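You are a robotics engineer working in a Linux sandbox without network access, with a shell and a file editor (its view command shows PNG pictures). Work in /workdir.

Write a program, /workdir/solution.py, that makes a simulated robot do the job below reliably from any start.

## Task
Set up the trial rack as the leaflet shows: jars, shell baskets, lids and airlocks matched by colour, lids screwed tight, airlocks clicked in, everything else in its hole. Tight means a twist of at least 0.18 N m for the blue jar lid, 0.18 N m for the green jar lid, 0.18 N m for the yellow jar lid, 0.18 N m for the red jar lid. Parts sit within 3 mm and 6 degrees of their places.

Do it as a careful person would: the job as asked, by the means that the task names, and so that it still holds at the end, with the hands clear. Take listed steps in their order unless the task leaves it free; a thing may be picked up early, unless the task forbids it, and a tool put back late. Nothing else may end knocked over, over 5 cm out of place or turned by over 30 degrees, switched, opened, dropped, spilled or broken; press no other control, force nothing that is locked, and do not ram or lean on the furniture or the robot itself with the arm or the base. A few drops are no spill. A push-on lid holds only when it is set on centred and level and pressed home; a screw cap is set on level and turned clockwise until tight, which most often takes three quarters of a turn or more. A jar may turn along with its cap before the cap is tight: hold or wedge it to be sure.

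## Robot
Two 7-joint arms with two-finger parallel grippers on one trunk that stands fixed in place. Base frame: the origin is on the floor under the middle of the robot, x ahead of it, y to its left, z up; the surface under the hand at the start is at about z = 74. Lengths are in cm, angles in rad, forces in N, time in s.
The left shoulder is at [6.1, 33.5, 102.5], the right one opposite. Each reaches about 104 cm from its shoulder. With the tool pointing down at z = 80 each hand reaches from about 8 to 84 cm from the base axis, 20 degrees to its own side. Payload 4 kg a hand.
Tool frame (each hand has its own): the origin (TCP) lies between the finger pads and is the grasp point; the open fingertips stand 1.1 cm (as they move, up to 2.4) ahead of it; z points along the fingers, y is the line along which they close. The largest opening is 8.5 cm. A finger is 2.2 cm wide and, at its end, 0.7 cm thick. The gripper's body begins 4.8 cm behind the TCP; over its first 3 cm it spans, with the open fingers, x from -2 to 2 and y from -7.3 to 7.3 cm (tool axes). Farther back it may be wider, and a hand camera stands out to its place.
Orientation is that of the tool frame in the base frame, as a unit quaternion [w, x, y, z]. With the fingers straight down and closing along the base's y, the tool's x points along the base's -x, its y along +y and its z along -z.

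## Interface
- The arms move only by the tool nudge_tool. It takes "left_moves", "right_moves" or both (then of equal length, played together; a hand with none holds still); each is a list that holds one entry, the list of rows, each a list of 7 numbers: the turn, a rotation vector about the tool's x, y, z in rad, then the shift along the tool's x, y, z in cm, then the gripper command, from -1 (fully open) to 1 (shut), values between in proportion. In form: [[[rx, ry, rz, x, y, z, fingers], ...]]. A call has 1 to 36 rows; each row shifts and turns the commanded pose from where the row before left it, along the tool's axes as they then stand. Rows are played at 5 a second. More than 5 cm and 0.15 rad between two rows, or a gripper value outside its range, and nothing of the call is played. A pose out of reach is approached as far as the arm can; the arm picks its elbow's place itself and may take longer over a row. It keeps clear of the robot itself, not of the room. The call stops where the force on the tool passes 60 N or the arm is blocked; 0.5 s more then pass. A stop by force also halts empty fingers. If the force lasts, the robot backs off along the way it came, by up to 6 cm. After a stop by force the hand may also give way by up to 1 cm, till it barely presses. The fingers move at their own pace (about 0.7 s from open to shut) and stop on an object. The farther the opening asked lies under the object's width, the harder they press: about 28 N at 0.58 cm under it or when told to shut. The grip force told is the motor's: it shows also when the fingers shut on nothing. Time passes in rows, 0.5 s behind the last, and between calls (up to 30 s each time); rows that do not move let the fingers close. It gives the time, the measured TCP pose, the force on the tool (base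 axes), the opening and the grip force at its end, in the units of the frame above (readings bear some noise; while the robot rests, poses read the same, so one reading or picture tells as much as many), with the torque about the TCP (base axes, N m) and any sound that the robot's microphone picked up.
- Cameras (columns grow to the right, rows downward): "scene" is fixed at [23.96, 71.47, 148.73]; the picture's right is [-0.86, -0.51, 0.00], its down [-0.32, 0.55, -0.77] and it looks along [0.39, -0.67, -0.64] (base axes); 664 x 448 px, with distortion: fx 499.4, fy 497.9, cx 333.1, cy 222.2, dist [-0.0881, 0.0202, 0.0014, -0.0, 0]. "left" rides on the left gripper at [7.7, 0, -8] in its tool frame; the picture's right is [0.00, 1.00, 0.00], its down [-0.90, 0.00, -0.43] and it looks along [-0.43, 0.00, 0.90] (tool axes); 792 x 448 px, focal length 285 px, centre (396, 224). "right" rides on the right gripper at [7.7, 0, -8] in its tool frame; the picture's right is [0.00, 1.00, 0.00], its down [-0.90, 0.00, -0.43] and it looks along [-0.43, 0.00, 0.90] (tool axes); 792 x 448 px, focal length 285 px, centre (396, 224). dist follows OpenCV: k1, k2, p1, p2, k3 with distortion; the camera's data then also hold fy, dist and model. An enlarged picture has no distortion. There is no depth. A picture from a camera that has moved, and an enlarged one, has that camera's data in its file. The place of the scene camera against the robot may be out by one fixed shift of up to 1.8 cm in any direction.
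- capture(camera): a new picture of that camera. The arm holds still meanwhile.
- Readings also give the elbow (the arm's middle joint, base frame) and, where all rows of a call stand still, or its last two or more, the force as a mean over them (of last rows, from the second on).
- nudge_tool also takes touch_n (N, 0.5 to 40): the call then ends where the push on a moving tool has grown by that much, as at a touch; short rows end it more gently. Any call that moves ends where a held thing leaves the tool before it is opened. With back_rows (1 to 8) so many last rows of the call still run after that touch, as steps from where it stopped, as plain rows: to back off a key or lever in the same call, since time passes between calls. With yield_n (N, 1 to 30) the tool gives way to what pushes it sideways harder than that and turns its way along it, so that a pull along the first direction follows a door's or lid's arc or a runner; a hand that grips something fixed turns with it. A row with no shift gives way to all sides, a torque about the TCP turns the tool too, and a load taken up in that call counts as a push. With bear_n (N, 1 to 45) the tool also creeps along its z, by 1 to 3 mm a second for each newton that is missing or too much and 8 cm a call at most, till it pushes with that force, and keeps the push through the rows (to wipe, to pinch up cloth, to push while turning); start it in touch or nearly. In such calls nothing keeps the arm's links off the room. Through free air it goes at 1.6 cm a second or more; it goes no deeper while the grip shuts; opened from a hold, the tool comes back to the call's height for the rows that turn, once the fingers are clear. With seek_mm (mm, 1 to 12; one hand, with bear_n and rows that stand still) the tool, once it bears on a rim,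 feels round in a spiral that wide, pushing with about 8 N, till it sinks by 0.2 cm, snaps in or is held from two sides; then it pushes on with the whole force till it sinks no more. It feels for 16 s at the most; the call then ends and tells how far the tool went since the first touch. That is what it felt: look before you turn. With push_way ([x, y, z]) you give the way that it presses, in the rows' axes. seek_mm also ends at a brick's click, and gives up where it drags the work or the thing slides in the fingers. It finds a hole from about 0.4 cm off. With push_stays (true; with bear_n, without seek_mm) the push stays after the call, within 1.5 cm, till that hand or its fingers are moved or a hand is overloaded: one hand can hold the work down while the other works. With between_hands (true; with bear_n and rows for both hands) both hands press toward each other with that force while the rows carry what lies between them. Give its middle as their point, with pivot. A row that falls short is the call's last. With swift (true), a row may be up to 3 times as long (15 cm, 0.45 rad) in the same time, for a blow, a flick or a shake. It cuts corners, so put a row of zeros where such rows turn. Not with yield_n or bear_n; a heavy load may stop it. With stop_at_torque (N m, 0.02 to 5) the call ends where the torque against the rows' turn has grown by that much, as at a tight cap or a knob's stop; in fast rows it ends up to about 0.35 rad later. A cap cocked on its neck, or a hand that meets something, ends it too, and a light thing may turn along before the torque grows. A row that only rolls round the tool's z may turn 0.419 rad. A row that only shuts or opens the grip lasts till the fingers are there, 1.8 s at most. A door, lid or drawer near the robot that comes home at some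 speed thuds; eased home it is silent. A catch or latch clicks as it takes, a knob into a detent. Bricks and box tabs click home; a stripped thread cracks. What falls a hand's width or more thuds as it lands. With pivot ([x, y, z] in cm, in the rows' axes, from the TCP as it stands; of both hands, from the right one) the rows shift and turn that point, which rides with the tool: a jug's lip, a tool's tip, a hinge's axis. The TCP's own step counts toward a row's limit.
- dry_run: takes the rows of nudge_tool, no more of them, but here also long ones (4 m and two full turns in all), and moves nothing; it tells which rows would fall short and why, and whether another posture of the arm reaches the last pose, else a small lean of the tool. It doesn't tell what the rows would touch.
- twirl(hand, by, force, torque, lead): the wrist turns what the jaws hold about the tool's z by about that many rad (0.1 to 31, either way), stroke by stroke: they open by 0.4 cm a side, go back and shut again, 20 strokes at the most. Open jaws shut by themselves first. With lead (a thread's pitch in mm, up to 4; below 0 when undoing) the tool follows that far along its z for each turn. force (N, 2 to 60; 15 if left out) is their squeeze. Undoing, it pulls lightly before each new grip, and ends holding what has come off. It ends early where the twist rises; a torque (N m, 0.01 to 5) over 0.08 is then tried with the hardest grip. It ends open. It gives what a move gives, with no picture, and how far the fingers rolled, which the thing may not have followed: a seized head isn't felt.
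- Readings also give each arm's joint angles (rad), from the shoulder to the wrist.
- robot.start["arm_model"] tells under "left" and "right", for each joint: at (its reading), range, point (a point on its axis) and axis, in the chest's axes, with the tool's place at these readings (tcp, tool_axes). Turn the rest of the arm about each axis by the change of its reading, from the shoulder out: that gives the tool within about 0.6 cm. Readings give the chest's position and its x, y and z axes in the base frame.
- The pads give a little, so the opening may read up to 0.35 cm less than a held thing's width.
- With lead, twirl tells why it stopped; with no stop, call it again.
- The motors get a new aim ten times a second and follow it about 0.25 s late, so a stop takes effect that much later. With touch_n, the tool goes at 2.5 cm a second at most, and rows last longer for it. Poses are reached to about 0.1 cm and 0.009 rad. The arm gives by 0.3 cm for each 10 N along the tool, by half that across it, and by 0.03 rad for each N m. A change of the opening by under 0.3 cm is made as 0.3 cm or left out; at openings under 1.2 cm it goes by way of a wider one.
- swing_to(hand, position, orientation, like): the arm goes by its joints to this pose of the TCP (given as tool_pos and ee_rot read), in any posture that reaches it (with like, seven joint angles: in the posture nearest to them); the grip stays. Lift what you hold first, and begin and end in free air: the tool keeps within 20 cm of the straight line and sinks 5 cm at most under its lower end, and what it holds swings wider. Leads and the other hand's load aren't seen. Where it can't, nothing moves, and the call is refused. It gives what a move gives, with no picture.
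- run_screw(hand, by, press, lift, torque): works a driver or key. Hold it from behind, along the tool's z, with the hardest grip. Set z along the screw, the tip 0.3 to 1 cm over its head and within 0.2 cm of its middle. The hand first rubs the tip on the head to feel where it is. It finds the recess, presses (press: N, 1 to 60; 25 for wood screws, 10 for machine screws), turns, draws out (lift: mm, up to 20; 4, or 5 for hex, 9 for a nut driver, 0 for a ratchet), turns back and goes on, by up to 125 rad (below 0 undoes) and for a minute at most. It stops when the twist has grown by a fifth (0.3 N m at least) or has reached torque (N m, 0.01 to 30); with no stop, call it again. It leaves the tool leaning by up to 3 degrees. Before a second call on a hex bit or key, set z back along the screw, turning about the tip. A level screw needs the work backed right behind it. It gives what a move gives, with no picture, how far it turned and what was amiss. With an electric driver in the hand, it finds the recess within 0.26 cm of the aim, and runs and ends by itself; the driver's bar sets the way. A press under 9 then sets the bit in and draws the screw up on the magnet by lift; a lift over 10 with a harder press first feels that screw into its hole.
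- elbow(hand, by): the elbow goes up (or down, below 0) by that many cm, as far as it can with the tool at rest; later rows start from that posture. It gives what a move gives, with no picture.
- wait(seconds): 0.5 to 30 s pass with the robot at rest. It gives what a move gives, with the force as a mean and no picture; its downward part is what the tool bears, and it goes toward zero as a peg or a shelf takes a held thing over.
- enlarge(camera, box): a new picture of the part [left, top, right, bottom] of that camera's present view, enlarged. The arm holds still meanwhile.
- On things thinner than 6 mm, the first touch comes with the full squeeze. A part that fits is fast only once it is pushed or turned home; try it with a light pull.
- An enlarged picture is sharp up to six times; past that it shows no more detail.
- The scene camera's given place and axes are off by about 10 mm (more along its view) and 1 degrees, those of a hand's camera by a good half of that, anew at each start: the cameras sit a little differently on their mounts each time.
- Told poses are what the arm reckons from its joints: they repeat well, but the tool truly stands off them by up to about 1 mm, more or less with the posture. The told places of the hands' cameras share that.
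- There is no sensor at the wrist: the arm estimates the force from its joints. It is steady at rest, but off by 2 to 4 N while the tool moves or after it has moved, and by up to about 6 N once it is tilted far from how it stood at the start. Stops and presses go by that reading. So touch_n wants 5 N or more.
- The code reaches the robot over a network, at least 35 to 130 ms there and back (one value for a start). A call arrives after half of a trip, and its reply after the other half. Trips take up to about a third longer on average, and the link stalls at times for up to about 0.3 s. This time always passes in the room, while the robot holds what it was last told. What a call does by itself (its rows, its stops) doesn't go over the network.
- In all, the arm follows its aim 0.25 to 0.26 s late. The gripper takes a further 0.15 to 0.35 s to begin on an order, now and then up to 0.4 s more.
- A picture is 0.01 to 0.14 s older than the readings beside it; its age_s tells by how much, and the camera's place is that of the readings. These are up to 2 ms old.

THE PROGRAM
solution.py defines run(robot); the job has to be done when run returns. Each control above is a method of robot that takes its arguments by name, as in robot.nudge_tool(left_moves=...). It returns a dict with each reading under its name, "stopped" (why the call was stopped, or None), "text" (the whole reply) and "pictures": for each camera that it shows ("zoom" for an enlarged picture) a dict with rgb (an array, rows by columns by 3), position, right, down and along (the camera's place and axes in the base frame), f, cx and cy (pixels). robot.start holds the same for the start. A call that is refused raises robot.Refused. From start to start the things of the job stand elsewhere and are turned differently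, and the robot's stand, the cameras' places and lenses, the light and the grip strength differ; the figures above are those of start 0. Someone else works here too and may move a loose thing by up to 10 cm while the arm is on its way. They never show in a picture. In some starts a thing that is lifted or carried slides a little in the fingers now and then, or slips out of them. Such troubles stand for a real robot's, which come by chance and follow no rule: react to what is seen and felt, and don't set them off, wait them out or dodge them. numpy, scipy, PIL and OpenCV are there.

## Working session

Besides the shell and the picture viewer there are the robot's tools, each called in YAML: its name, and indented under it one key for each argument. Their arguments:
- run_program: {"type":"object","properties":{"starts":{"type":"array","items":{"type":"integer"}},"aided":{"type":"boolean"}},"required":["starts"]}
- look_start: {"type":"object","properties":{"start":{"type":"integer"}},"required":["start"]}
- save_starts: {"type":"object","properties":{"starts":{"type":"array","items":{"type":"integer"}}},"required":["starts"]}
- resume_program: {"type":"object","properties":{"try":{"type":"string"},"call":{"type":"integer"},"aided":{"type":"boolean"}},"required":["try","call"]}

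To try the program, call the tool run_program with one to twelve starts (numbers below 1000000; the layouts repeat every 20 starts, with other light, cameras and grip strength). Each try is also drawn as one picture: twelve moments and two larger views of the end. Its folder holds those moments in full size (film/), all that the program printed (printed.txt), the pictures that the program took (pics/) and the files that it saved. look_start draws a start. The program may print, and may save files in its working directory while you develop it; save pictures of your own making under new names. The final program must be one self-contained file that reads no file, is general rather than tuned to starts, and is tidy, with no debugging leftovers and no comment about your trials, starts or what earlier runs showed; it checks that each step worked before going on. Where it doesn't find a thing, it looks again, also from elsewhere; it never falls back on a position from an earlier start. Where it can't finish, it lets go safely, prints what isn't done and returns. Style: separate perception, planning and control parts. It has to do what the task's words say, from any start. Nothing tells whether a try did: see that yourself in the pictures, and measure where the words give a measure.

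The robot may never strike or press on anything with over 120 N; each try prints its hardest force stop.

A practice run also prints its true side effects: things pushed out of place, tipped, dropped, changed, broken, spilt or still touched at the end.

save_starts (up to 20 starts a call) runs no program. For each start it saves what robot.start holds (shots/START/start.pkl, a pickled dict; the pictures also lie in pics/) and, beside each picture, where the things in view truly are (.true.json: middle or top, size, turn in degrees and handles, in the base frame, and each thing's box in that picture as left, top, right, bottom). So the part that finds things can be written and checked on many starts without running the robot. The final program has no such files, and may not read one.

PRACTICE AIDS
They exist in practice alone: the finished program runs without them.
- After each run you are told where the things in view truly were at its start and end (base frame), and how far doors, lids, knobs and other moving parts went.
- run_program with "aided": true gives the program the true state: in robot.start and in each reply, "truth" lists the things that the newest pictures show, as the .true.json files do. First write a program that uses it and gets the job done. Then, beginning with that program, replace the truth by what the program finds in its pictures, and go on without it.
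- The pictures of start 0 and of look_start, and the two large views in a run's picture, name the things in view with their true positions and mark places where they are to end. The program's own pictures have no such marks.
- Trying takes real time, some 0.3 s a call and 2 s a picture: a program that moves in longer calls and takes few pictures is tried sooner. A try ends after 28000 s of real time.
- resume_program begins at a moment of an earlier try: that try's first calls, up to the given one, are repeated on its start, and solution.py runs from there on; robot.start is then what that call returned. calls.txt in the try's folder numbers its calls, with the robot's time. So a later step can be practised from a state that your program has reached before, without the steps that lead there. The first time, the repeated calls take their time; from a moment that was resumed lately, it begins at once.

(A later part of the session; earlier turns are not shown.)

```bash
            path = np.concatenate([line(a, b, roll=0.05) for a, b in zip(frames, frames[1:])])
            reply = body.play(hand, path, stop_at_torque=LID_TORQUE)
            body.stay(hand, screwing.pick.opening)
            reached = np.argmin(np.linalg.norm(frames[:, :3, 0] - body.tools[hand][:3, 0], axis=1))
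            lid.pose = shifted(lid.pose, (frames[reached] - frames[0])[2, 3] * Z)
            if reply["stopped"]:
                return True
            back = lid.pose @ screwing.stroke[::-1]
            body.travel(hand, np.concatenate([line(a, b) for a, b in zip([body.tools[hand], *back], back)]))
        return False

    def screw_down(self, lid, screwing):
        """Tells whether the lid became tight at the end of its thread."""
        self._reach(lid, screwing.pick)
        start = self.body.tools[self.hand][2, 3]
        lid_pose = lid.pose
        tight = self._twirl() if screwing.upright else self._stroke(lid, screwing)
        lid.pose = shifted(lid_pose, (self.body.tools[self.hand][2, 3] - start) * Z)
        self.body.stay(self.hand, screwing.pick.opening)
        self._leave(lid)
        return tight and self.scene.height_over_seat(lid) < LID_TIGHT_SEAT - LID.seat + 0.25

    # ---- leaving off

    def dismiss_watcher(self):
        if self.watched:
            self.watched = False
            self.lookout.park(other_hand(self.hand))

    def withdraw(self):
        self.dismiss_watcher()
        self.lookout.park(self.hand)

    def recover(self):
        """After a mishap: sets down what is still held, frees the fingers and withdraws."""
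        body, hand = self.body, self.hand
        if self.load:
            body.stay(hand, rows=4)
            held = self.load.at(body.tools[hand])
            for rest in self.planner.resting_places(held, held.middle):
                if self.load and body.holds_something(hand):
                    with contextlib.suppress(Mishap):
                        self.place(rest)
        if self.load and body.holds_something(hand):
            self.dismiss_watcher()
            body.play(hand, body.line_to(hand, shifted(body.tools[hand], -25 * Z), 0.5), touch_n=self.TOUCH)
            body.stay(hand, body.openings[hand] + 2 * RELEASE_GAP)
        self.load = None
        body.rise(hand, max(98 - body.tools[hand][2, 3], 0))
        for each in (other_hand(hand), hand):
            self.lookout.park(each)
        self.watched = False
EOF
cat > src/70_job.py <<'EOF'

# ======================================================================================================
# The job
# ======================================================================================================

class Job:
    """Works through the leaflet's steps. What is to be done next always follows from the scene as it was last seen."""

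    MAX_ATTEMPTS = 7

    def __init__(self, robot):
        self.scene, self.body = Scene(np.random.default_rng(0)), Body(robot)
        self.planner = Planner(self.scene, self.body)
        self.lookout = Lookout(self.scene, self.body, self.planner)
        self.handler = Handler(self.scene, self.body, self.planner, self.lookout)
        self.tight, self.attempts = set(), Counter()

    def is_done(self, part):
        return self.scene.is_seated(part) and (part.kind is not LID or part in self.tight)

    def undone(self):
        return [part for part in self.scene.parts if not self.is_done(part)]

    def due(self):
        """The parts of the first step that can still be worked on."""
        undone = self.undone()
        open_parts = [part for part in undone if self.attempts[part] < self.MAX_ATTEMPTS and self.scene.below(part) not in undone]
        return next(filter(None, ([part for part in open_parts if part.kind in step] for step in STEPS)), [])

    def _tighten(self, lid):
        self.attempts[lid] += 1
        screwing = next(self.planner.screwings(lid), None)
        if screwing and self.handler.screw_down(lid, screwing):
            self.tight.add(lid)

    def _press(self, part):
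        self.attempts[part] += 1
        move = self.planner.best_move(part, self.planner.berth(part))
        if move:
            self.handler.press_home(part, move.pick)

    def _transfer(self, parts):
        move = self.planner.next_move(parts)
        self.attempts.update([move.part] if move and move.part in parts else parts)
        if not move:
            raise Mishap(f"there is no way to take up the {parts[0].name}")
        self.tight.discard(move.part)
        self.handler.take(move.part, move.pick)
        self.handler.place(move.berth)

    def advance(self, parts):
        """Does one piece of work on one of the parts."""
        engaged = next(filter(self.scene.is_engaged, parts), None)
        located = [part for part in parts if part.pose is not None]
        if engaged and engaged.kind is LID and self.scene.is_seated(engaged):
            self._tighten(engaged)
        elif engaged:
            self._press(engaged)
        elif located:
            self._transfer(located)
        else:
            self.attempts.update(3 * parts)
            raise Mishap(f"the {parts[0].name} is not to be seen")
        self.handler.withdraw()

    def work(self):
        for hand in HANDS:
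            self.lookout.park(hand)
        views = self.lookout.find_rack()
        if not views:
            print("The rack was not found.")
            return
        self.lookout.survey(views)
        while self.due():
            try:
                self.advance(self.due())
                if not self.due():
                    self.lookout.survey()
            except Mishap as mishap:
                print(f"Looking again: {mishap}.")
                self.handler.recover()
                self.lookout.survey()


def run(robot):
    job = Job(robot)
    try:
        job.work()
    except robot.Refused as refusal:
        print(f"Stopping, since a call was refused: {refusal}")
        job.handler.recover()
    undone = [part.name for part in job.undone()]
    print("Not done: " + ", ".join(undone) + "." if undone else "The trial rack is set up.")
EOF
python3 - <<'EOF'
def sub(f,a,b,n=1):
    s=open(f).read(); assert s.count(a)>=1,(f,a); open(f,'w').write(s.replace(a,b) if n==0 else s.replace(a,b,n))
sub('/workdir/src/00_head.py','import copy\n','import contextlib\nimport copy\n')
sub('/workdir/src/20_models.py','    MAX_OPENING = 8.5\n','    MAX_OPENING, FOCAL = 8.5, 285.0\n')
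sub('/workdir/src/60_control.py','scene.set_place(place)','scene.set_rack(place)')
p='/workdir/src/30_perception.py'
s=open(p).read()
i=s.index('    def find(self, views, parts, low, high):')
s=s[:i]+'''    def is_complete(self):
        return all(thing.pose is not None for thing in (self.leaflet, *self.parts))

    def update(self, views):
        """Checks what is known against views of the whole table, and searches them for the rest."""
        if self.leaflet.pose is None:
            self.leaflet.pose = find_leaflet(self.leaflet, self.rack, views, self.rng)
        self.revise(views, self.located())
        missing = [part for part in self.parts if part.pose is None]
        if not missing:
            return
        finder, centre = Finder(views, self, self.rng), self.rack.pose[:3, 3]
        for part in missing:
            usual = [self.seat(part)] * self.handled(part) + [self.rack.pose @ pose(Rack.MARKER_STAND)] * (part.kind is MARKER)
            part.pose = next((place for place in (finder.confirm(part.at(place)) for place in usual) if place is not None), None)
        found = finder.search([part for part in missing if part.pose is None], centre + [-30, -68, -4.3], centre + [28, 68, 8])
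        for part in missing:
            part.pose = found.get(part.name, part.pose)
            if part.kind is MARKER and part.pose is not None and part.pose[0, 0] < 0:
                part.pose = spun(part.pose, [np.pi])[0]
'''
s=s.replace('[self.seat(part)] * self.handled(part)','[self.seat(part)] * (part in self.handled)')
s=s.replace('''        self.rack, self.leaflet, self.fixtures = Thing("rack", Rack()), Thing("leaflet", Leaflet()), []
''','''        self.rack, self.leaflet, self.fixtures = Thing("rack", Rack()), Thing("leaflet", Leaflet()), []
        self.handled = set()
''')
open(p,'w').write(s)
sub('/workdir/src/60_control.py','''        self.load, part.pose = Load(part, inverse(pick.grasp), pick.grip), None
''','''        self.load, part.pose = Load(part, inverse(pick.grasp), pick.grip), None
        self.scene.handled.add(part)
''')
EOF
cat > tools/dev.py <<'EOF'
# ---- development logging (never part of the final program)
import pickle as _pickle, time as _time
np.set_printoptions(precision=2,suppress=True,linewidth=200)
_G=globals(); _S={'t':0,'n':0,'truth':{}}
_TN={'funnel':'small pink funnel','bottle':'small vinegar bottle','marker':'batch marker','cup':'dosing cup'}
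def _tname(p): return _TN.get(p.name) or f"{p.colour} "+{'jar':'trial jar','basket':'shell basket','lid':'jar lid','airlock':'airlock'}[p.kind.name]
_f=open('dev.txt','w')
def _p(*a):
    print(f"[{_S['n']} {_S['t']:.0f}s]",*a,file=_f,flush=True)
def _tr(p):
    t=_S['truth'].get(_tname(p))
    return f" truth{np.array(t['centre'])} tilt{t['tilt']} yaw{t['yaw']}" if t else ''
def _desc(p):
    return f"{p.name} "+('None' if p.pose is None else f"{p.middle} tilt{np.degrees(angle_between(p.pose[:3,2],Z)):.1f} yaw{np.degrees(rotvec_of(p.pose[:3,:3])[2]):.0f}")+_tr(p)
class _Robot:
    def __init__(s,r): s._r=r; s.start=r.start; s.Refused=r.Refused
    def __getattr__(s,name):
        def call(**kw):
            r=getattr(s._r,name)(**kw); _S['n']+=1; _S['t']=r.get('time_s',_S['t'])
            if 'truth' in r: _S['truth']={t['name']:t for t in r['truth']}
            extra=[l for l in r['text'].split('\n') if l and not l.startswith(('left_','right_','chest','time_s','left joints','right joints'))]
            opts={k:v for k,v in kw.items() if not k.endswith('_moves') and k not in('like','orientation','position','push_way')}
            if name not in('capture','enlarge') and (extra or opts):
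                h=kw.get('hand') or ('left' if 'left_moves' in kw else 'right')
                _p('  call',name,h,opts,r[h+'_tool_pos'],'F',r[h+'_ft_force'],'T',r[h+'_torque'],'o',r[h+'_opening'],[e[:110] for e in extra])
            return r
        return call
def _wrap(owner,name,after=None,before=None):
    fn=owner[name] if isinstance(owner,dict) else getattr(owner,name)
    def w(*a,**k):
        pre=before(*a,**k) if before else None
        t=_time.process_time()
        try: r=fn(*a,**k)
        except Mishap as m:
            if not getattr(m,'told',0): _p('MISHAP',m); m.told=1
            raise
        _S['dt']=_time.process_time()-t
        if after: after(r,pre,*a,**k)
        return r
    if isinstance(owner,dict): owner[name]=w
    else: setattr(owner,name,w)
def _dump(tag,obj): _pickle.dump(obj,open(f"{tag}_{_S['n']}.pkl",'wb'))
def _state(sc): return dict(rack=sc.rack.pose,leaflet=sc.leaflet.pose,parts={p.name:p.pose for p in sc.parts},handled=[p.name for p in sc.handled])
_wrap(_G,'anchored',lambda r,pre,view,rack,b:_p('  anchor',view.hand,'none' if r is view else (twist_between(rack.pose,r.camera@inverse(view.camera)@rack.pose,0*X)*[1,1,1,57,57,57])))
_wrap(_G,'fit_held',lambda r,pre,th,tool,views,b,rng:_p('  held',len(views),'sup %.2f'%r[1],'in tool',twist_between(inverse(tool)@th.pose,inverse(tool)@r[0],th.model.middle)*[1,1,1,57,57,57],_desc(th.at(r[0]))))
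_wrap(_G,'calibrate',lambda r,pre,*a:_p('calibrate',r[0][:3,3],r[2],{h:twist_between(np.eye(4),m,0*X)*[1,1,1,57,57,57] for h,m in r[1].items()}))
def _refit_pre(sc,part,views,doubt): return part.pose
def _refit(r,pre,sc,part,views,doubt):
    place,ev=fit_edges(part.at(pre),views,sc.solids(part),doubt,(8,5,3,2,2))
    _p('  refit',len(views),'sup %.2f n%d share %.2f'%(ev.support,ev.expected,colour_share(part.at(place),views,sc.solids(part))),twist_between(pre,place,part.model.middle)*[1,1,1,57,57,57],_desc(part),'over %.2f'%sc.height_over_seat(part))
_wrap(Scene,'refit',_refit,_refit_pre)
_wrap(Scene,'revise',lambda r,pre,*a:r and _p('  LOST',[p.name+_tr(p) for p in r]))
_wrap(Scene,'update',lambda r,pre,sc,views:_p('update %.0fs'%_S['dt'],len(views),'missing',[p.name for p in sc.parts if p.pose is None],'found',[_desc(p) for p in sc.parts if p.pose is not None and p.name in pre and (len(pre)<20 or p.pose[2,2]<.999)]),lambda sc,views:[p.name for p in sc.parts if p.pose is None])
_wrap(Planner,'next_move',lambda r,pre,pl,parts:_p('MOVE %.1fs'%_S['dt'],r and (_desc(r.part),r.pick.hand,'cost %.1f tilt %.0f'%(r.pick.cost,np.degrees(np.arccos(np.clip(-r.pick.grasp[2,2],-1,1)))),r.pick.grip.height,r.pick.opening,'seat' if r.berth.lead_in else f'REST {r.berth.pose[:3,3]} {r.berth.pose[:3,2]}')))
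_wrap(Handler,'_push',lambda r,pre,h,goal,force:_p('  push',force,'gap %.2f'%r))
_wrap(Handler,'take',lambda r,pre,h,part,pick:_p('  took',h.body.openings[h.hand]))
_wrap(Handler,'screw_down',lambda r,pre,h,lid,s:_p('SCREWED',lid.name,s.upright,r))
_wrap(Handler,'press_home',before=lambda h,part,pick:_p('PRESS',part.name))
_wrap(Lookout,'post',lambda r,pre,*a:r or _p('  NO WATCHER'))
def _checkpoint(job,parts):
    _dump('state',dict(_state(job.scene),tight=[p.name for p in job.tight],mounts=job.lookout.mounts,balances=job.lookout.balances,attempts={p.name:n for p,n in job.attempts.items()}))
_wrap(Job,'advance',before=_checkpoint)
_run=run
def run(robot):
    try: _run(_Robot(robot))
    finally: _p('END cpu %.0f'%_time.process_time())
EOF
python3 tools/build.py tools/dev.py && python3 -c "
import os; os.chdir('/tmp')
exec(open('/workdir/solution.py').read())" && cat > tools/t_plan.py <<'EOF'
from data import *
cal=pickle.load(open('/tmp/cal.pkl','rb'))
class FB:
    def __init__(s,start):
        s.arms={h:Kinematics(h,start) for h in HANDS}; s.tools={}; s.joints={}; s.asked={h:1.4 for h in HANDS}
        for h in HANDS: s.park(h)
    def park(s,h):
        s.tools[h]=PARKS[h]; q,m=s.arms[h].solve(s.tools[h]); s.joints[h]=q[0]; assert m[0]>0
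    def go(s,h,path):
        q=s.arms[h].follow(s.joints[h],path); s.joints[h]=q[-1]; s.tools[h]=path[-1]
def scene(st):
    S=Scene(np.random.default_rng(0)); S.set_rack(cal[st][0]); S.leaflet.pose,P=pickle.load(open(f'/tmp/found{st}.pkl','rb'))
    for p in S.parts: p.pose=P[p.name]
    return S
def simulate(S,B,V=False):
    PL=Planner(S,B); msg=[]
    for step in STEPS:
        todo=[p for p in S.parts if p.kind in step and p.pose is not None and not S.is_seated(p)]; n=0
        while todo:
            for h in HANDS: B.park(h)
            t=time.time(); mv=PL.next_move(todo); n+=1
            if not mv or n>10:
                msg.append('NONE '+','.join(p.name for p in todo)); 
                for p in todo: p.pose=S.seat(p)
                break
            p,pick,berth=mv.part,mv.pick,mv.berth; h=pick.hand; t1=time.time()
            hov=pick.hover(p); B.go(h,PL.route(h,hov,pick.opening)[0]); B.go(h,line(hov,p.pose@pick.grasp))
            load=Load(p,inverse(pick.grasp),pick.grip); p.pose=None
            path=PL.route_to_berth(h,load,berth); B.go(h,path); t2=time.time()
            held=load.at(B.tools[h]); o=other_hand(h)
            w=B.tools[h][:3,1]*np.sign(B.tools[h][1,1]*SIDE[o]-.3*B.tools[h][0,1]+1e-9)
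            view=PL.route_to_view(o,held.pose[:3,3],unit(w-0.3*X),0.7)
            tilt=np.degrees(np.arccos(np.clip(-pick.grasp[2,2],-1,1)))
            va=None
            if view is not None:
                e=(view[-1]@Gripper.CAMERA)[:3,3]-held.middle; va=(round(np.degrees(angle_between(e*[1,1,0],w*[1,1,0]))),round(np.linalg.norm(e)))
            line_=f'{p.name} {h[0]} c{pick.cost:.1f} tilt{tilt:.0f} g{p.kind.grips.index(pick.grip)} o{pick.opening} rows{len(path)} view{va} t{t1-t:.1f}/{t2-t1:.1f}/{time.time()-t2:.1f}'+('' if berth.lead_in else f' REST {berth.pose[:3,3].round(0)} {berth.pose[:3,2].round(1)}')
            if V or pick.cost>2.0 or not berth.lead_in or (view is None): msg.append(line_)
            if PL.route(h,PARKS[h],5) is None: msg.append('no park route '+p.name)
            p.pose=berth.pose
            if berth.lead_in: todo.remove(p)
            if p.kind is LID and berth.lead_in:
                for h in HANDS: B.park(h)
                sc=next(PL.screwings(p),None)
                if sc is None or not sc.upright: msg.append(f'screw {p.name} '+('NONE' if sc is None else f'tilt {np.degrees(np.arccos(-sc.stroke[0][2,2])):.0f}'))
                p.pose=shifted(p.pose,-0.65*Z)
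    return msg
if __name__=='__main__':
  for st in map(int,sys.argv[1:]):
    t0=time.time(); msg=simulate(scene(st),FB(pickle.load(open(f'/workdir/shots/{st%20}/start.pkl','rb'))),'V' in os.environ)
    print(st,'%.0fs'%(time.time()-t0),*msg,sep='\n    ',flush=True)
EOF
cd tools;  (OMP_NUM_THREADS=1 python3 t_plan.py 20 23 27 28 32 > /tmp/p1.txt 2>&1 & OMP_NUM_THREADS=1 python3 t_plan.py 33 34 36 38 21 > /tmp/p2.txt 2>&1; wait); cat /tmp/p1.txt /tmp/p2.txt
```

```text
20
    12s
23
    52s
    red airlock r c4.4 tilt90 g1 o4.6 rows33 view(0, 35) t2.9/0.2/0.0
    blue airlock r c6.3 tilt105 g1 o4.6 rows23 view(6, 37) t36.0/0.1/0.0 REST [ 48. -28.  76.] [-0. -1.  0.]
27
    26s
    no park route red basket
    screw blue lid tilt 6
    screw green lid tilt 6
28
    50s
    green airlock l c7.4 tilt105 g2 o4.4 rows23 view(6, 37) t32.9/0.1/0.1 REST [59. 36. 76.] [0. 1. 0.]
    green airlock l c1.7 tilt30 g1 o4.6 rows22 viewNone t1.4/0.1/0.0
32
    42s
    blue airlock r c4.5 tilt90 g1 o4.6 rows26 view(17, 42) t0.6/0.1/0.0
    no park route blue airlock
    bottle r c3.6 tilt90 g0 o5.8 rows24 view(30, 38) t30.8/0.1/0.0 REST [ 43. -14.  77.] [-0. -1.  0.]
33
    54s
    red airlock r c4.4 tilt90 g1 o4.6 rows36 view(3, 35) t2.4/0.3/0.0
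    green airlock l c6.4 tilt105 g1 o4.6 rows26 view(13, 35) t1.7/0.3/0.1
    no park route green airlock
    cup l c4.1 tilt90 g0 o5.0 rows23 view(5, 37) t38.1/0.1/0.1 REST [59. 32. 77.] [0. 1. 0.]
34
    14s
    blue airlock r c4.2 tilt75 g1 o3.9 rows30 view(17, 42) t1.1/0.2/0.0
36
    29s
    blue jar r c3.5 tilt75 g0 o6.6 rows31 view(20, 31) t14.8/0.1/0.1 REST [ 35. -46.  77.] [-0.7 -0.7  0. ]
38
    24s
    screw blue lid tilt 6
    screw green lid tilt 10
21
    11s
    yellow jar l c4.5 tilt75 g2 o5.9 rows19 view(17, 42) t1.2/0.1/0.1
```

run_program:
  starts: [0,4]
  aided: true

```text
start 0: the program ran to its end; ended at 1658 s after 693 calls; force stops 0; side effects: none; picture: runs/011_start0/film.png
truly, at the start (base frame, cm): blue trial jar middle [64.9, -31.4, 78.9], turned -2.0 degrees; blue shell basket middle [52.8, 35.5, 78.5], turned -124.0 degrees; green trial jar middle [68.5, 18.7, 78.9], turned 135.0 degrees; green shell basket middle [52.7, -36.4, 78.5], turned 172.0 degrees; yellow trial jar middle [63.0, 26.0, 78.9], turned -90.0 degrees; yellow shell basket middle [54.5, -28.0, 78.5], turned -90.0 degrees; red trial jar middle [71.3, -41.6, 78.5], turned -31.0 degrees; red shell basket middle [55.0, 26.0, 78.5], turned -90.0 degrees; small vinegar bottle middle [37.4, -31.7, 79.6], turned 88.0 degrees; small pink funnel middle [44.2, -11.6, 77.8], turned -45.0 degrees; dosing cup middle [37.4, 2.9, 77.2], turned 126.0 degrees; batch marker middle [44.0, -1.0, 77.9], turned -90.0 degrees; blue jar lid middle [41.9, 26.0, 76.8], turned 57.0 degrees; blue airlock middle [70.1, -49.9, 77.1], turned 175.0 degrees; green jar lid middle [45.7, -24.9, 76.8], turned -173.0 degrees; green airlock middle [62.8, 38.8, 78.0],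 turned -149.0 degrees
truly, at the end (base frame, cm): blue trial jar middle [62.0, 7.7, 79.7], turned 1.0 degrees; green trial jar middle [62.0, -0.7, 79.7], turned 90.0 degrees; green shell basket middle [62.1, -0.8, 81.5], turned 167.0 degrees; yellow trial jar middle [62.0, -9.3, 79.7], turned -90.0 degrees; yellow shell basket middle [62.0, -9.2, 81.5], turned -92.0 degrees; red trial jar middle [62.0, -17.8, 79.7], turned 0.0 degrees; red shell basket middle [61.9, -17.7, 81.5], turned -92.0 degrees; small vinegar bottle middle [37.4, -31.7, 79.6], turned 88.0 degrees; small pink funnel middle [54.5, -0.5, 78.8], turned -47.0 degrees; dosing cup middle [54.7, -8.9, 78.0], turned 132.0 degrees; batch marker middle [54.7, -17.4, 78.7], turned -90.0 degrees; blue jar lid middle [62.0, 7.7, 84.4], turned -122.0 degrees; blue airlock middle [62.0, 7.7, 88.4], turned 177.0 degrees; green jar lid middle [62.0, -0.7, 84.4], turned 0.0 degrees; green airlock middle [62.0, -0.7, 88.4], turned -146.0 degrees; yellow jar lid middle [62.0, -9.3, 84.4], turned 17.0 degrees
Looking again: the blue jar is not where it was.
Looking again: the bottle is not where it was.
Looking again: the bottle is not where it was.
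Looking again: the bottle is not where it was.
Looking again: the bottle is not where it was.
Looking again: the bottle is not where it was.
Looking again: the bottle is not where it was.
Looking again: the bottle is not where it was.
Not done: bottle.

start 4: the program ran to its end; ended at 2407 s after 1079 calls; force stops 0; side effects: none; picture: runs/011_start4/film.png
truly, at the start (base frame, cm): blue trial jar middle [62.8, -18.0, 78.9], turned 18.0 degrees; blue shell basket middle [51.0, 46.2, 78.5], turned 67.0 degrees; green trial jar middle [58.0, 28.0, 78.9], turned -90.0 degrees; green shell basket middle [50.0, -26.0, 78.5], turned -90.0 degrees; yellow trial jar middle [58.0, 36.0, 78.9], turned -90.0 degrees; yellow shell basket middle [49.5, -18.0, 78.5], turned -90.0 degrees; red trial jar middle [61.0, -26.8, 78.9], turned -152.0 degrees; red shell basket middle [43.2, 39.8, 78.5], turned 134.0 degrees; small vinegar bottle middle [32.2, -21.7, 79.6], turned 165.0 degrees; small pink funnel middle [32.6, 6.3, 77.8], turned -75.0 degrees; dosing cup middle [40.3, 14.7, 77.2], turned 104.0 degrees; batch marker middle [39.0, 9.0, 77.9], turned -90.0 degrees; blue jar lid middle [33.3, 37.6, 76.8], turned 81.0 degrees; blue airlock middle [63.3, -33.9, 78.0], turned -100.0 degrees; green jar lid middle [41.4, -13.5, 76.8], turned 82.0 degrees; green airlock middle [59.4, 46.5, 78.0], turned -173.0 degrees
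truly, at the end (base frame, cm): blue trial jar middle [57.1, 17.7, 79.7], turned 1.0 degrees; blue shell basket middle [57.1, 17.8, 81.5], turned 69.0 degrees; green trial jar middle [57.0, 9.3, 79.7], turned -90.0 degrees; yellow trial jar middle [57.1, 0.7, 79.7], turned -90.0 degrees; yellow shell basket middle [57.1, 0.8, 81.5], turned -87.0 degrees; red trial jar middle [57.1, -7.8, 79.7], turned 180.0 degrees; red shell basket middle [57.0, -7.9, 81.5], turned 133.0 degrees; small vinegar bottle middle [32.2, -21.7, 79.6], turned 165.0 degrees; small pink funnel middle [49.7, 9.5, 78.8], turned -73.0 degrees; dosing cup middle [49.7, 1.0, 78.0], turned 103.0 degrees; batch marker middle [49.6, -7.6, 78.7], turned -90.0 degrees; blue jar lid middle [57.1, 17.7, 84.4], turned -99.0 degrees; blue airlock middle [57.1, 17.7, 88.5], turned -94.0 degrees; green jar lid middle [57.0, 9.3, 84.4], turned -103.0 degrees; green airlock middle [57.0, 9.3, 88.4], turned -175.0 degrees; yellow jar lid middle [57.1, 0.7, 84.4], turned 142.0 degrees
Looking again: the green jar is not where it was.
Looking again: the green jar is not to be seen.
Looking again: the green jar is not to be seen.
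Looking again: the bottle is not where it was.
Looking again: the bottle is not where it was.
Looking again: the bottle is not where it was.
Looking again: the bottle is not where it was.
Looking again: the bottle is not where it was.
Looking again: the bottle is not where it was.
Looking again: the bottle is not where it was.
Not done: green jar, bottle.
```

```bash
cd /workdir && cut -c1-260 runs/011_start0/dev.txt | head -150
```

```text
[3 9s]   call swing_to left {'hand': 'left'} [37.98, 48.0, 106.01] F [-1.6, 0.7, 1.2] T [-0.09, -0.39, 0.11] o 1.43 []
[6 22s]   call swing_to right {'hand': 'right'} [38.01, -48.04, 106.03] F [-1.3, -1.1, 0.4] T [0.09, -0.22, 0.35] o 1.41 []
[38 86s] calibrate [58.88 -5.   77.89] 6 {'left': array([-0.16,  0.17,  0.28,  0.16,  0.02, -0.21]), 'right': array([-0.02, -0.68,  0.01, -0.11, -0.03, -0.24])}
[38 86s] update 17s 12 missing [] found ['red jar [ 71.19 -41.69  78.45] tilt13.4 yaw148 truth[ 71.3 -41.6  78.5] tilt13 yaw-31.0']
[38 86s] MOVE 0.2s ('blue jar [ 64.82 -31.42  78.89] tilt0.0 yaw87 truth[ 64.9 -31.4  78.9] tilt0 yaw-2.0', 'right', 'cost 0.7 tilt 10', 5.2, 6.6, 'seat')
[40 109s]   refit 1 sup 0.59 n28 share 0.09 [-0.06  0.03  0.    0.    0.   -0.41] blue jar None truth[ 63.3 -37.6  78.9] tilt0 yaw-14.0 over inf
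[40 109s] MISHAP the blue jar is not where it was
[58 143s]   call swing_to left {'hand': 'left'} [37.99, 48.01, 106.03] F [-0.2, 0.7, -0.1] T [-0.28, -0.19, 0.11] o 1.43 []
[73 169s]   call swing_to right {'hand': 'right'} [37.95, -48.01, 106.04] F [-0.7, 0.9, 0.8] T [-0.07, -0.2, 0.37] o 1.36 []
[73 169s] update 4s 12 missing [] found ['blue jar [ 63.28 -37.65  78.9 ] tilt0.0 yaw-104 truth[ 63.3 -37.6  78.9] tilt0 yaw-14.0']
[73 169s] MOVE 0.1s ('blue jar [ 63.28 -37.65  78.9 ] tilt0.0 yaw-104 truth[ 63.3 -37.6  78.9] tilt0 yaw-14.0', 'right', 'cost 0.7 tilt 10', 5.2, 6.6, 'seat')
[75 177s]   refit 1 sup 0.81 n28 share 0.62 [ 0.04 -0.02 -0.   -0.    0.01 -2.48] blue jar [ 63.32 -37.68  78.9 ] tilt0.0 yaw-106 truth[ 63.3 -37.6  78.9] tilt0 yaw-14.0 over inf
[76 180s]   call nudge_tool right {'touch_n': 8.0} [63.23, -37.86, 81.35] F [-0.8, 0.8, 2.2] T [-0.2, -0.23, 0.41] o 6.6 []
[77 182s]   took 5.04
[81 191s]   anchor right none
[81 191s]   anchor left none
[81 191s]   held 2 sup 0.82 in tool [-0.01 -0.06  0.16  0.91  0.21 -1.46] blue jar [61.96  7.78 83.84] tilt0.6 yaw-89 truth[62.1  7.9 84. ] tilt0 yaw1.0
[83 196s]   call nudge_tool right {'touch_n': 6.0} [61.92, 7.44, 82.2] F [-1.8, 0.7, 1.5] T [-0.04, -0.44, 0.25] o 5.04 ['stopped in row 17 (right hand): the force on the tool changed by as much as was asked; the commanded pose now ']
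[83 196s]   push 6.0 gap -0.11
[87 199s]   anchor right none
[87 199s]   anchor left none
[87 199s]   refit 2 sup 0.82 n63 share 0.78 [ 0.07 -0.1  -0.22  0.28  0.21  0.58] blue jar [61.94  7.65 79.46] tilt0.4 yaw-89 truth[61.9  7.8 79.7] tilt0 yaw0.0 over -0.22
[89 209s] MOVE 0.1s ('green jar [68.37 18.7  78.85] tilt0.0 yaw-46 truth[68.5 18.7 78.9] tilt0 yaw135.0', 'left', 'cost 0.5 tilt 0', 5.2, 6.6, 'seat')
[91 214s]   refit 1 sup 0.76 n30 share 0.71 [ 0.07  0.02 -0.    0.01  0.   -0.01] green jar [68.44 18.71 78.85] tilt0.0 yaw-46 truth[68.5 18.7 78.9] tilt0 yaw135.0 over inf
[92 218s]   call nudge_tool left {'touch_n': 8.0} [68.5, 18.74, 81.46] F [-1.6, 1.1, 0.0] T [-0.22, -0.33, -0.01] o 6.6 []
[93 220s]   took 4.99
[97 227s]   anchor left none
[97 227s]   anchor right none
[97 227s]   held 2 sup 0.55 in tool [ 0.05 -0.    0.03 -0.24 -0.59 -0.12] green jar [61.83 -0.79 83.87] tilt0.9 yaw-90 truth[61.9 -0.8 83.9] tilt1 yaw90.0
[99 232s]   call nudge_tool left {'touch_n': 6.0} [61.89, -0.73, 82.29] F [-1.0, 1.1, 1.3] T [-0.15, -0.29, 0.09] o 4.99 ['stopped in row 17 (left hand): the force on the tool changed by as much as was asked; the commanded pose now l']
[99 232s]   push 6.0 gap 0.08
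[103 236s]   anchor left none
[103 236s]   anchor right none
[103 236s]   refit 2 sup 0.84 n64 share 0.81 [-0.01 -0.09 -0.02  0.16  0.1   0.43] green jar [61.87 -0.84 79.67] tilt0.2 yaw-90 truth[61.9 -0.8 79.7] tilt0 yaw90.0 over -0.02
[105 245s] MOVE 0.2s ('yellow jar [62.84 26.01 78.88] tilt0.0 yaw179 truth[63.  26.  78.9] tilt0 yaw-90.0', 'left', 'cost 0.6 tilt 10', 5.2, 6.6, 'seat')
[107 250s]   refit 1 sup 0.84 n28 share 1.00 [ 0.05  0.06 -0.   -0.    0.02  0.59] yellow jar [62.88 26.06 78.88] tilt0.0 yaw-180 truth[63.  26.  78.9] tilt0 yaw-90.0 over inf
[108 254s]   call nudge_tool left {'touch_n': 8.0} [62.74, 26.06, 81.26] F [-0.7, 1.9, 0.1] T [-0.26, -0.21, 0.08] o 6.6 []
[109 255s]   took 4.99
[113 264s]   anchor left none
[113 264s]   anchor right none
[113 264s]   held 2 sup 0.94 in tool [-0.02  0.   -0.   -0.44 -0.51 -0.34] yellow jar [61.67 -9.22 83.82] tilt0.9 yaw-180 truth[61.8 -9.3 83.9] tilt0 yaw-90.0
[115 269s]   call nudge_tool left {'touch_n': 6.0} [61.72, -9.22, 82.12] F [-0.8, 0.3, 0.4] T [-0.12, -0.33, 0.09] o 4.99 ['stopped in row 17 (left hand): the force on the tool changed by as much as was asked; the commanded pose now l']
[115 269s]   push 6.0 gap -0.04
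[119 272s]   anchor left none
[119 272s]   anchor right none
[119 272s]   refit 2 sup 0.93 n72 share 0.96 [ 0.   -0.01 -0.   -0.51 -0.31 -0.3 ] yellow jar [61.89 -9.26 79.69] tilt0.6 yaw180 truth[62.  -9.2 79.7] tilt0 yaw-90.0 over -0.00
[121 283s] MOVE 0.1s ('red jar [ 71.19 -41.69  78.45] tilt13.4 yaw148 truth[ 71.3 -41.6  78.5] tilt13 yaw-31.0', 'right', 'cost 0.9 tilt 10', 5.2, 6.6, 'seat')
[123 288s]   refit 1 sup 0.86 n25 share 1.00 [-0.06  0.01 -0.01 -0.12 -0.68 -0.02] red jar [ 71.13 -41.68  78.44] tilt12.7 yaw148 truth[ 71.3 -41.6  78.5] tilt13 yaw-31.0 over inf
[124 292s]   call nudge_tool right {'touch_n': 8.0} [71.59, -41.58, 80.85] F [-1.6, 0.7, 1.4] T [0.15, -0.39, 0.29] o 6.64 []
[125 294s]   took 4.99
[129 302s]   anchor right none
[129 302s]   anchor left none
[129 302s]   held 2 sup 0.79 in tool [-0.04 -0.02  0.07 -0.1  -0.14  0.18] red jar [ 61.73 -17.69  83.77] tilt0.4 yaw180 truth[ 61.8 -17.7  83.8] tilt0 yaw0.0
[131 307s]   call nudge_tool right {'touch_n': 6.0} [61.71, -17.76, 82.17] F [-2.3, 0.8, 1.3] T [-0.04, -0.21, 0.26] o 4.99 ['stopped in row 16 (right hand): the force on the tool changed by as much as was asked; the commanded pose now ']
[131 307s]   push 6.0 gap -0.08
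[135 310s]   anchor right none
[135 310s]   anchor left none
[135 310s]   refit 2 sup 0.80 n70 share 0.94 [-0.07 -0.02 -0.12 -0.26  0.64 -0.2 ] red jar [ 61.83 -17.77  79.58] tilt0.8 yaw180 truth[ 61.9 -17.7  79.7] tilt0 yaw0.0 over -0.12
[137 319s] MOVE 0.1s ('blue basket [52.64 35.55 78.42] tilt0.0 yaw17 truth[52.8 35.5 78.5] tilt0 yaw-124.0', 'left', 'cost 0.0 tilt 0', 6.6, 6.0, 'seat')
[139 323s]   refit 1 sup 0.91 n111 share 0.92 [-0.02 -0.04  0.   -0.04 -0.01 -0.  ] blue basket [52.63 35.51 78.42] tilt0.0 yaw17 truth[52.8 35.5 78.5] tilt0 yaw-124.0 over inf
[140 326s]   call nudge_tool left {'touch_n': 8.0} [52.7, 35.45, 82.91] F [-0.4, 1.0, -1.2] T [-0.26, -0.08, 0.15] o 5.96 []
[141 328s]   took 4.31
[145 336s]   anchor left none
[145 336s]   anchor right none
[145 336s]   held 2 sup 0.87 in tool [-0.02  0.05  0.03 -0.24 -0.04 -0.  ] blue basket [61.9   7.76 89.23] tilt0.5 yaw15 truth[62.   7.7 89.3] tilt1 yaw-125.0
[147 344s]   call nudge_tool left {'touch_n': 6.0} [62.09, 7.65, 85.9] F [-0.6, 1.6, 2.1] T [-0.22, -0.17, 0.03] o 4.31 ['stopped in row 29 (left hand): the force on the tool changed by as much as was asked; the commanded pose now l']
[147 344s]   push 6.0 gap -0.04
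[151 346s]   anchor left none
[151 346s]   anchor right none
[151 346s]   refit 2 sup 0.81 n197 share 0.83 [ 0.04 -0.09 -0.01 -1.29  0.36  0.01] blue basket [61.96  7.6  81.46] tilt1.4 yaw15 truth[62.1  7.7 81.5] tilt0 yaw-125.0 over -0.01
[153 356s] MOVE 0.1s ('green basket [ 52.64 -36.46  78.54] tilt0.0 yaw3 truth[ 52.7 -36.4  78.5] tilt0 yaw172.0', 'right', 'cost 0.1 tilt 0', 6.6, 6.0, 'seat')
[155 360s]   refit 1 sup 0.93 n116 share 0.92 [-0.03  0.    0.01  0.   -0.01 -0.  ] green basket [ 52.61 -36.46  78.55] tilt0.0 yaw3 truth[ 52.7 -36.4  78.5] tilt0 yaw172.0 over inf
[156 362s]   call nudge_tool right {'touch_n': 8.0} [52.6, -36.49, 83.02] F [-1.5, 0.2, 0.9] T [-0.02, -0.11, 0.39] o 6.01 []
[157 364s]   took 4.31
[161 372s]   anchor right none
[161 372s]   anchor left none
[161 372s]   held 2 sup 0.84 in tool [ 0.04 -0.01  0.04 -0.35  0.06  0.  ] green basket [61.94 -0.74 89.12] tilt0.6 yaw-0 truth[62.  -0.7 89. ] tilt1 yaw169.0
[163 380s]   call nudge_tool right {'touch_n': 6.0} [61.89, -0.87, 86.02] F [-2.5, 0.9, 2.5] T [-0.17, -0.34, 0.32] o 4.31 ['stopped in row 29 (right hand): the force on the tool changed by as much as was asked; the commanded pose now ']
[163 380s]   push 6.0 gap 0.05
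[167 383s]   anchor right none
[167 383s]   anchor left none
[167 383s]   refit 2 sup 0.82 n169 share 0.93 [-0.12  0.02  0.02  0.26  0.54 -0.01] green basket [61.76 -0.79 81.5 ] tilt0.6 yaw-0 truth[61.9 -0.8 81.5] tilt0 yaw169.0 over 0.02
[171 395s]   call swing_to right {'hand': 'right'} [37.98, -48.01, 105.97] F [-0.2, 1.2, 3.2] T [-0.12, -0.05, 0.31] o 1.41 []
[171 395s] MOVE 0.2s ('yellow basket [ 54.42 -28.02  78.51] tilt0.0 yaw-148 truth[ 54.5 -28.   78.5] tilt0 yaw-90.0', 'right', 'cost 0.2 tilt 0', 6.6, 6.0, 'seat')
[173 400s]   refit 1 sup 0.96 n116 share 0.97 [-0.01 -0.02  0.01 -0.04 -0.   -0.  ] yellow basket [ 54.41 -28.05  78.53] tilt0.0 yaw-148 truth[ 54.5 -28.   78.5] tilt0 yaw-90.0 over inf
[174 402s]   call nudge_tool right {'touch_n': 8.0} [54.42, -28.03, 82.88] F [-0.9, 0.5, 1.9] T [0.04, -0.22, 0.23] o 6.05 []
[175 404s]   took 4.4
[179 412s]   anchor right none
[179 412s]   anchor left none
[179 412s]   held 2 sup 0.83 in tool [-0.02 -0.03  0.    0.07 -0.55  0.  ] yellow basket [61.83 -9.29 89.33] tilt0.6 yaw-150 truth[61.9 -9.2 89.3] tilt0 yaw-92.0
[181 420s]   call nudge_tool right {'touch_n': 6.0} [62.0, -9.25, 85.95] F [-1.5, 1.2, 2.0] T [0.02, -0.17, 0.2] o 4.4 ['stopped in row 29 (right hand): the force on the tool changed by as much as was asked; the commanded pose now ']
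[181 420s]   push 6.0 gap 0.02
[185 422s]   anchor right none
[185 422s]   anchor left none
[185 422s]   refit 2 sup 0.80 n164 share 0.97 [ 0.03  0.05  0.02 -0.17  0.08 -0.01] yellow basket [61.92 -9.2  81.51] tilt0.3 yaw-150 truth[62.  -9.1 81.5] tilt0 yaw-92.0 over 0.02
[187 432s] MOVE 1.3s ('red basket [54.86 26.01 78.47] tilt0.0 yaw-43 truth[55.  26.  78.5] tilt0 yaw-90.0', 'left', 'cost 0.7 tilt 20', 6.6, 6.0, 'seat')
[189 438s]   refit 1 sup 0.95 n84 share 1.00 [ 0.04 -0.01  0.02  0.    0.    0.02] red basket [54.9  26.   78.48] tilt0.0 yaw-43 truth[55.  26.  78.5] tilt0 yaw-90.0 over inf
[190 441s]   call nudge_tool left {'touch_n': 8.0} [54.5, 25.98, 82.9] F [-0.8, 1.8, 0.7] T [-0.21, -0.34, -0.01] o 6.01 []
[191 442s]   took 4.4
[195 451s]   anchor left none
[195 451s]   anchor right none
[195 451s]   held 2 sup 0.71 in tool [ 0.01 -0.02 -0.   -0.18  0.11 -0.1 ] red basket [ 61.94 -17.74  89.07] tilt0.1 yaw-45 truth[ 62.  -17.8  89.1] tilt0 yaw-91.0
[197 459s]   call nudge_tool left {'touch_n': 6.0} [61.49, -17.82, 85.85] F [0.7, 1.2, 0.7] T [-0.27, -0.09, 0.04] o 4.4 ['stopped in row 29 (left hand): the force on the tool changed by as much as was asked; the commanded pose now l']
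[197 459s]   push 6.0 gap 0.01
[201 462s]   anchor left none
[201 462s]   anchor right none
[201 462s]   refit 2 sup 0.89 n155 share 0.95 [ 0.02 -0.07 -0.03 -0.01 -0.05  0.02] red basket [ 61.87 -17.83  81.47] tilt0.1 yaw-45 truth[ 62.  -17.8  81.5] tilt0 yaw-91.0 over -0.03
[205 476s]   call swing_to left {'hand': 'left'} [37.96, 48.05, 106.03] F [0.0, 1.4, 0.8] T [-0.22, -0.04, 0.08] o 1.36 []
[205 476s] MOVE 0.2s ('blue lid [41.73 26.02 76.76] tilt0.0 yaw-15 truth[41.9 26.  76.8] tilt0 yaw57.0', 'left', 'cost 0.0 tilt 0', 2.0, 7.0, 'seat')
[207 480s]   refit 1 sup 0.97 n115 share 0.79 [ 0.04 -0.03 -0.   -0.05 -0.05  0.  ] blue lid [41.77 25.99 76.76] tilt0.1 yaw-15 truth[41.9 26.  76.8] tilt0 yaw57.0 over inf
[208 484s]   call nudge_tool left {'touch_n': 8.0} [41.93, 26.05, 77.94] F [-1.0, 1.3, -0.1] T [-0.34, -0.24, 0.05] o 7.08 []
[209 486s]   took 5.32
[213 495s]   anchor left none
[213 495s]   anchor right none
[213 495s]   held 2 sup 0.63 in tool [ 0.03 -0.04  0.1  -0.49 -0.21 -0.  ] blue lid [61.91  7.68 88.94] tilt0.6 yaw-15 truth[62.   7.7 89.1] tilt0 yaw57.0
[215 500s]   call nudge_tool left {'touch_n': 6.0} [61.91, 7.74, 86.11] F [-0.4, 0.1, 0.5] T [-0.01, -0.21, 0.07] o 5.32 ['stopped in row 16 (left hand): the force on the tool changed by as much as was asked; the commanded pose now l']
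[215 500s]   push 6.0 gap -0.13
[219 503s]   anchor left none
[219 503s]   anchor right none
[219 503s]   refit 2 sup 0.77 n193 share 0.92 [-0.03  0.08 -0.12 -0.31 -0.93  0.  ] blue lid [61.91  7.73 84.91] tilt1.0 yaw-15 truth[61.9  7.7 85. ] tilt0 yaw57.0 over -0.12
[222 512s]   call swing_to right {'hand': 'right'} [37.95, -47.99, 106.01] F [-1.6, 1.1, 1.0] T [0.09, -0.26, 0.31] o 1.36 []
[225 522s]   refit 1 sup 0.96 n110 share 0.92 [-0.1  -0.   -0.   -0.03  0.02 -0.45] blue lid [61.81  7.73 84.91] tilt0.9 yaw-15 truth[61.9  7.7 85. ] tilt0 yaw57.0 over -0.12
[226 526s]   call nudge_tool left {'touch_n': 8.0} [61.9, 7.76, 86.05] F [-0.5, 1.1, 1.0] T [-0.13, -0.18, 0.03] o 6.36 []
[227 580s]   call twirl left {'hand': 'left', 'by': 12, 'force': 15, 'torque': 0.27, 'lead': 3.0} [61.84, 7.89, 85.76] F [-0.7, 1.2, -0.4] T [-0.22, -0.19, -0.02] o 6.71 ['fingers rolled: 9.233', 'strokes: 6', 'stopped: the twist at the wrist rose to the torqu
[230 582s]   anchor left none
[230 582s]   refit 1 sup 0.96 n107 share 0.95 [ 0.04  0.02 -0.31 -0.38  0.33 -0.01] blue lid [61.85  7.75 84.31] tilt0.9 yaw-15 truth[62.   7.7 84.4] tilt0 yaw-122.0 over -0.72
[230 582s] SCREWED blue lid True True
[231 587s] MOVE 0.3s ('green lid [ 45.61 -24.94  76.84] tilt0.0 yaw-115 truth[ 45.7 -24.9  76.8] tilt0 yaw-173.0', 'right', 'cost 0.0 tilt 0', 2.0, 7.0, 'seat')
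[233 592s]   refit 1 sup 0.97 n119 share 0.93 [ 0.06 -0.01  0.    0.01  0.04  0.07] green lid [ 45.67 -24.96  76.84] tilt0.0 yaw-114 truth[ 45.7 -24.9  76.8] tilt0 yaw-173.0 over inf
[234 596s]   call nudge_tool right {'touch_n': 8.0} [45.68, -24.99, 78.04] F [-1.6, 1.2, 2.4] T [-0.01, -0.38, 0.28] o 7.08 []
[235 597s]   took 5.39
[239 605s]   anchor right none
[239 605s]   anchor left none
[239 605s]   held 2 sup 0.84 in tool [ 0.04 -0.01  0.1  -0.05  0.93  0.  ] green lid [61.86 -0.81 88.91] tilt1.0 yaw-120 truth[61.9 -0.8 88.9] tilt0 yaw-178.0
[241 610s]   call nudge_tool right {'touch_n': 6.0} [61.89, -0.81, 86.28] F [-2.2, 0.1, 2.8] T [-0.09, -0.42, 0.11] o 5.39 ['stopped in row 16 (right hand): the force on the tool changed by as much as was asked; the commanded pose now ']
[241 610s]   push 6.0 gap 0.03
[245 612s]   anchor right none
[245 612s]   anchor left none
[245 612s]   refit 2 sup 0.77 n206 share 0.96 [ 0.13 -0.12 -0.07 -0.06 -0.73 -0.  ] green lid [61.93 -0.89 84.97] tilt0.7 yaw-120 truth[61.9 -0.8 85. ] tilt0 yaw-179.0 over -0.07
[249 628s]   refit 1 sup 0.95 n112 share 0.92 [-0.09  0.12 -0.01 -0.05  0.03 -0.57] green lid [61.84 -0.77 84.95] tilt0.7 yaw-121 truth[61.9 -0.8 85. ] tilt0 yaw-179.0 over -0.08
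[250 632s]   call nudge_tool left {'touch_n': 8.0} [61.98, -0.87, 86.06] F [-0.5, 0.8, -0.1] T [-0.09, -0.02, 0.03] o 6.27 []
[251 685s]   call twirl left {'hand': 'left', 'by': 12, 'force': 15, 'torque': 0.27, 'lead': 3.0} [61.95, -0.62, 85.63] F [-0.9, 1.2, 0.0] T [-0.34, -0.12, -0.03] o 6.69 ['fingers rolled: 9.128', 'strokes: 6', 'stopped: the twist at the wrist rose to the torqu
[254 687s]   anchor left none
[254 687s]   refit 1 sup 0.96 n108 share 0.90 [ 0.04  0.06 -0.26 -0.81  0.63 -0.06] green lid [61.88 -0.71 84.26] tilt1.0 yaw-121 truth[62.  -0.7 84.4] tilt0 yaw0.0 over -0.77
[254 687s] SCREWED green lid True True
[257 696s]   call swing_to left {'hand': 'left'} [37.99, 48.03, 105.97] F [0.1, 1.1, 0.5] T [-0.07, -0.18, 0.12] o 1.41 []
[257 696s] MOVE 0.1s ('yellow lid [ 44.61 -39.56  76.82] tilt0.0 yaw-57 truth[ 44.7 -39.5  76.8] tilt0 yaw-160.0', 'right', 'cost 0.0 tilt 0', 2.0, 7.0, 'seat')
[259 702s]   refit 1 sup 0.93 n118 share 0.99 [-0.01  0.13 -0.   -0.05 -0.02 -0.03] yellow lid [ 44.6  -39.43  76.82] tilt0.1 yaw-57 truth[ 44.7 -39.5  76.8] tilt0 yaw-160.0 over inf
[260 705s]   call nudge_tool right {'touch_n': 8.0} [44.68, -39.49, 77.97] F [-2.4, 0.0, 1.5] T [0.15, -0.31, 0.26] o 7.0 []
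[261 707s]   took 5.37
```

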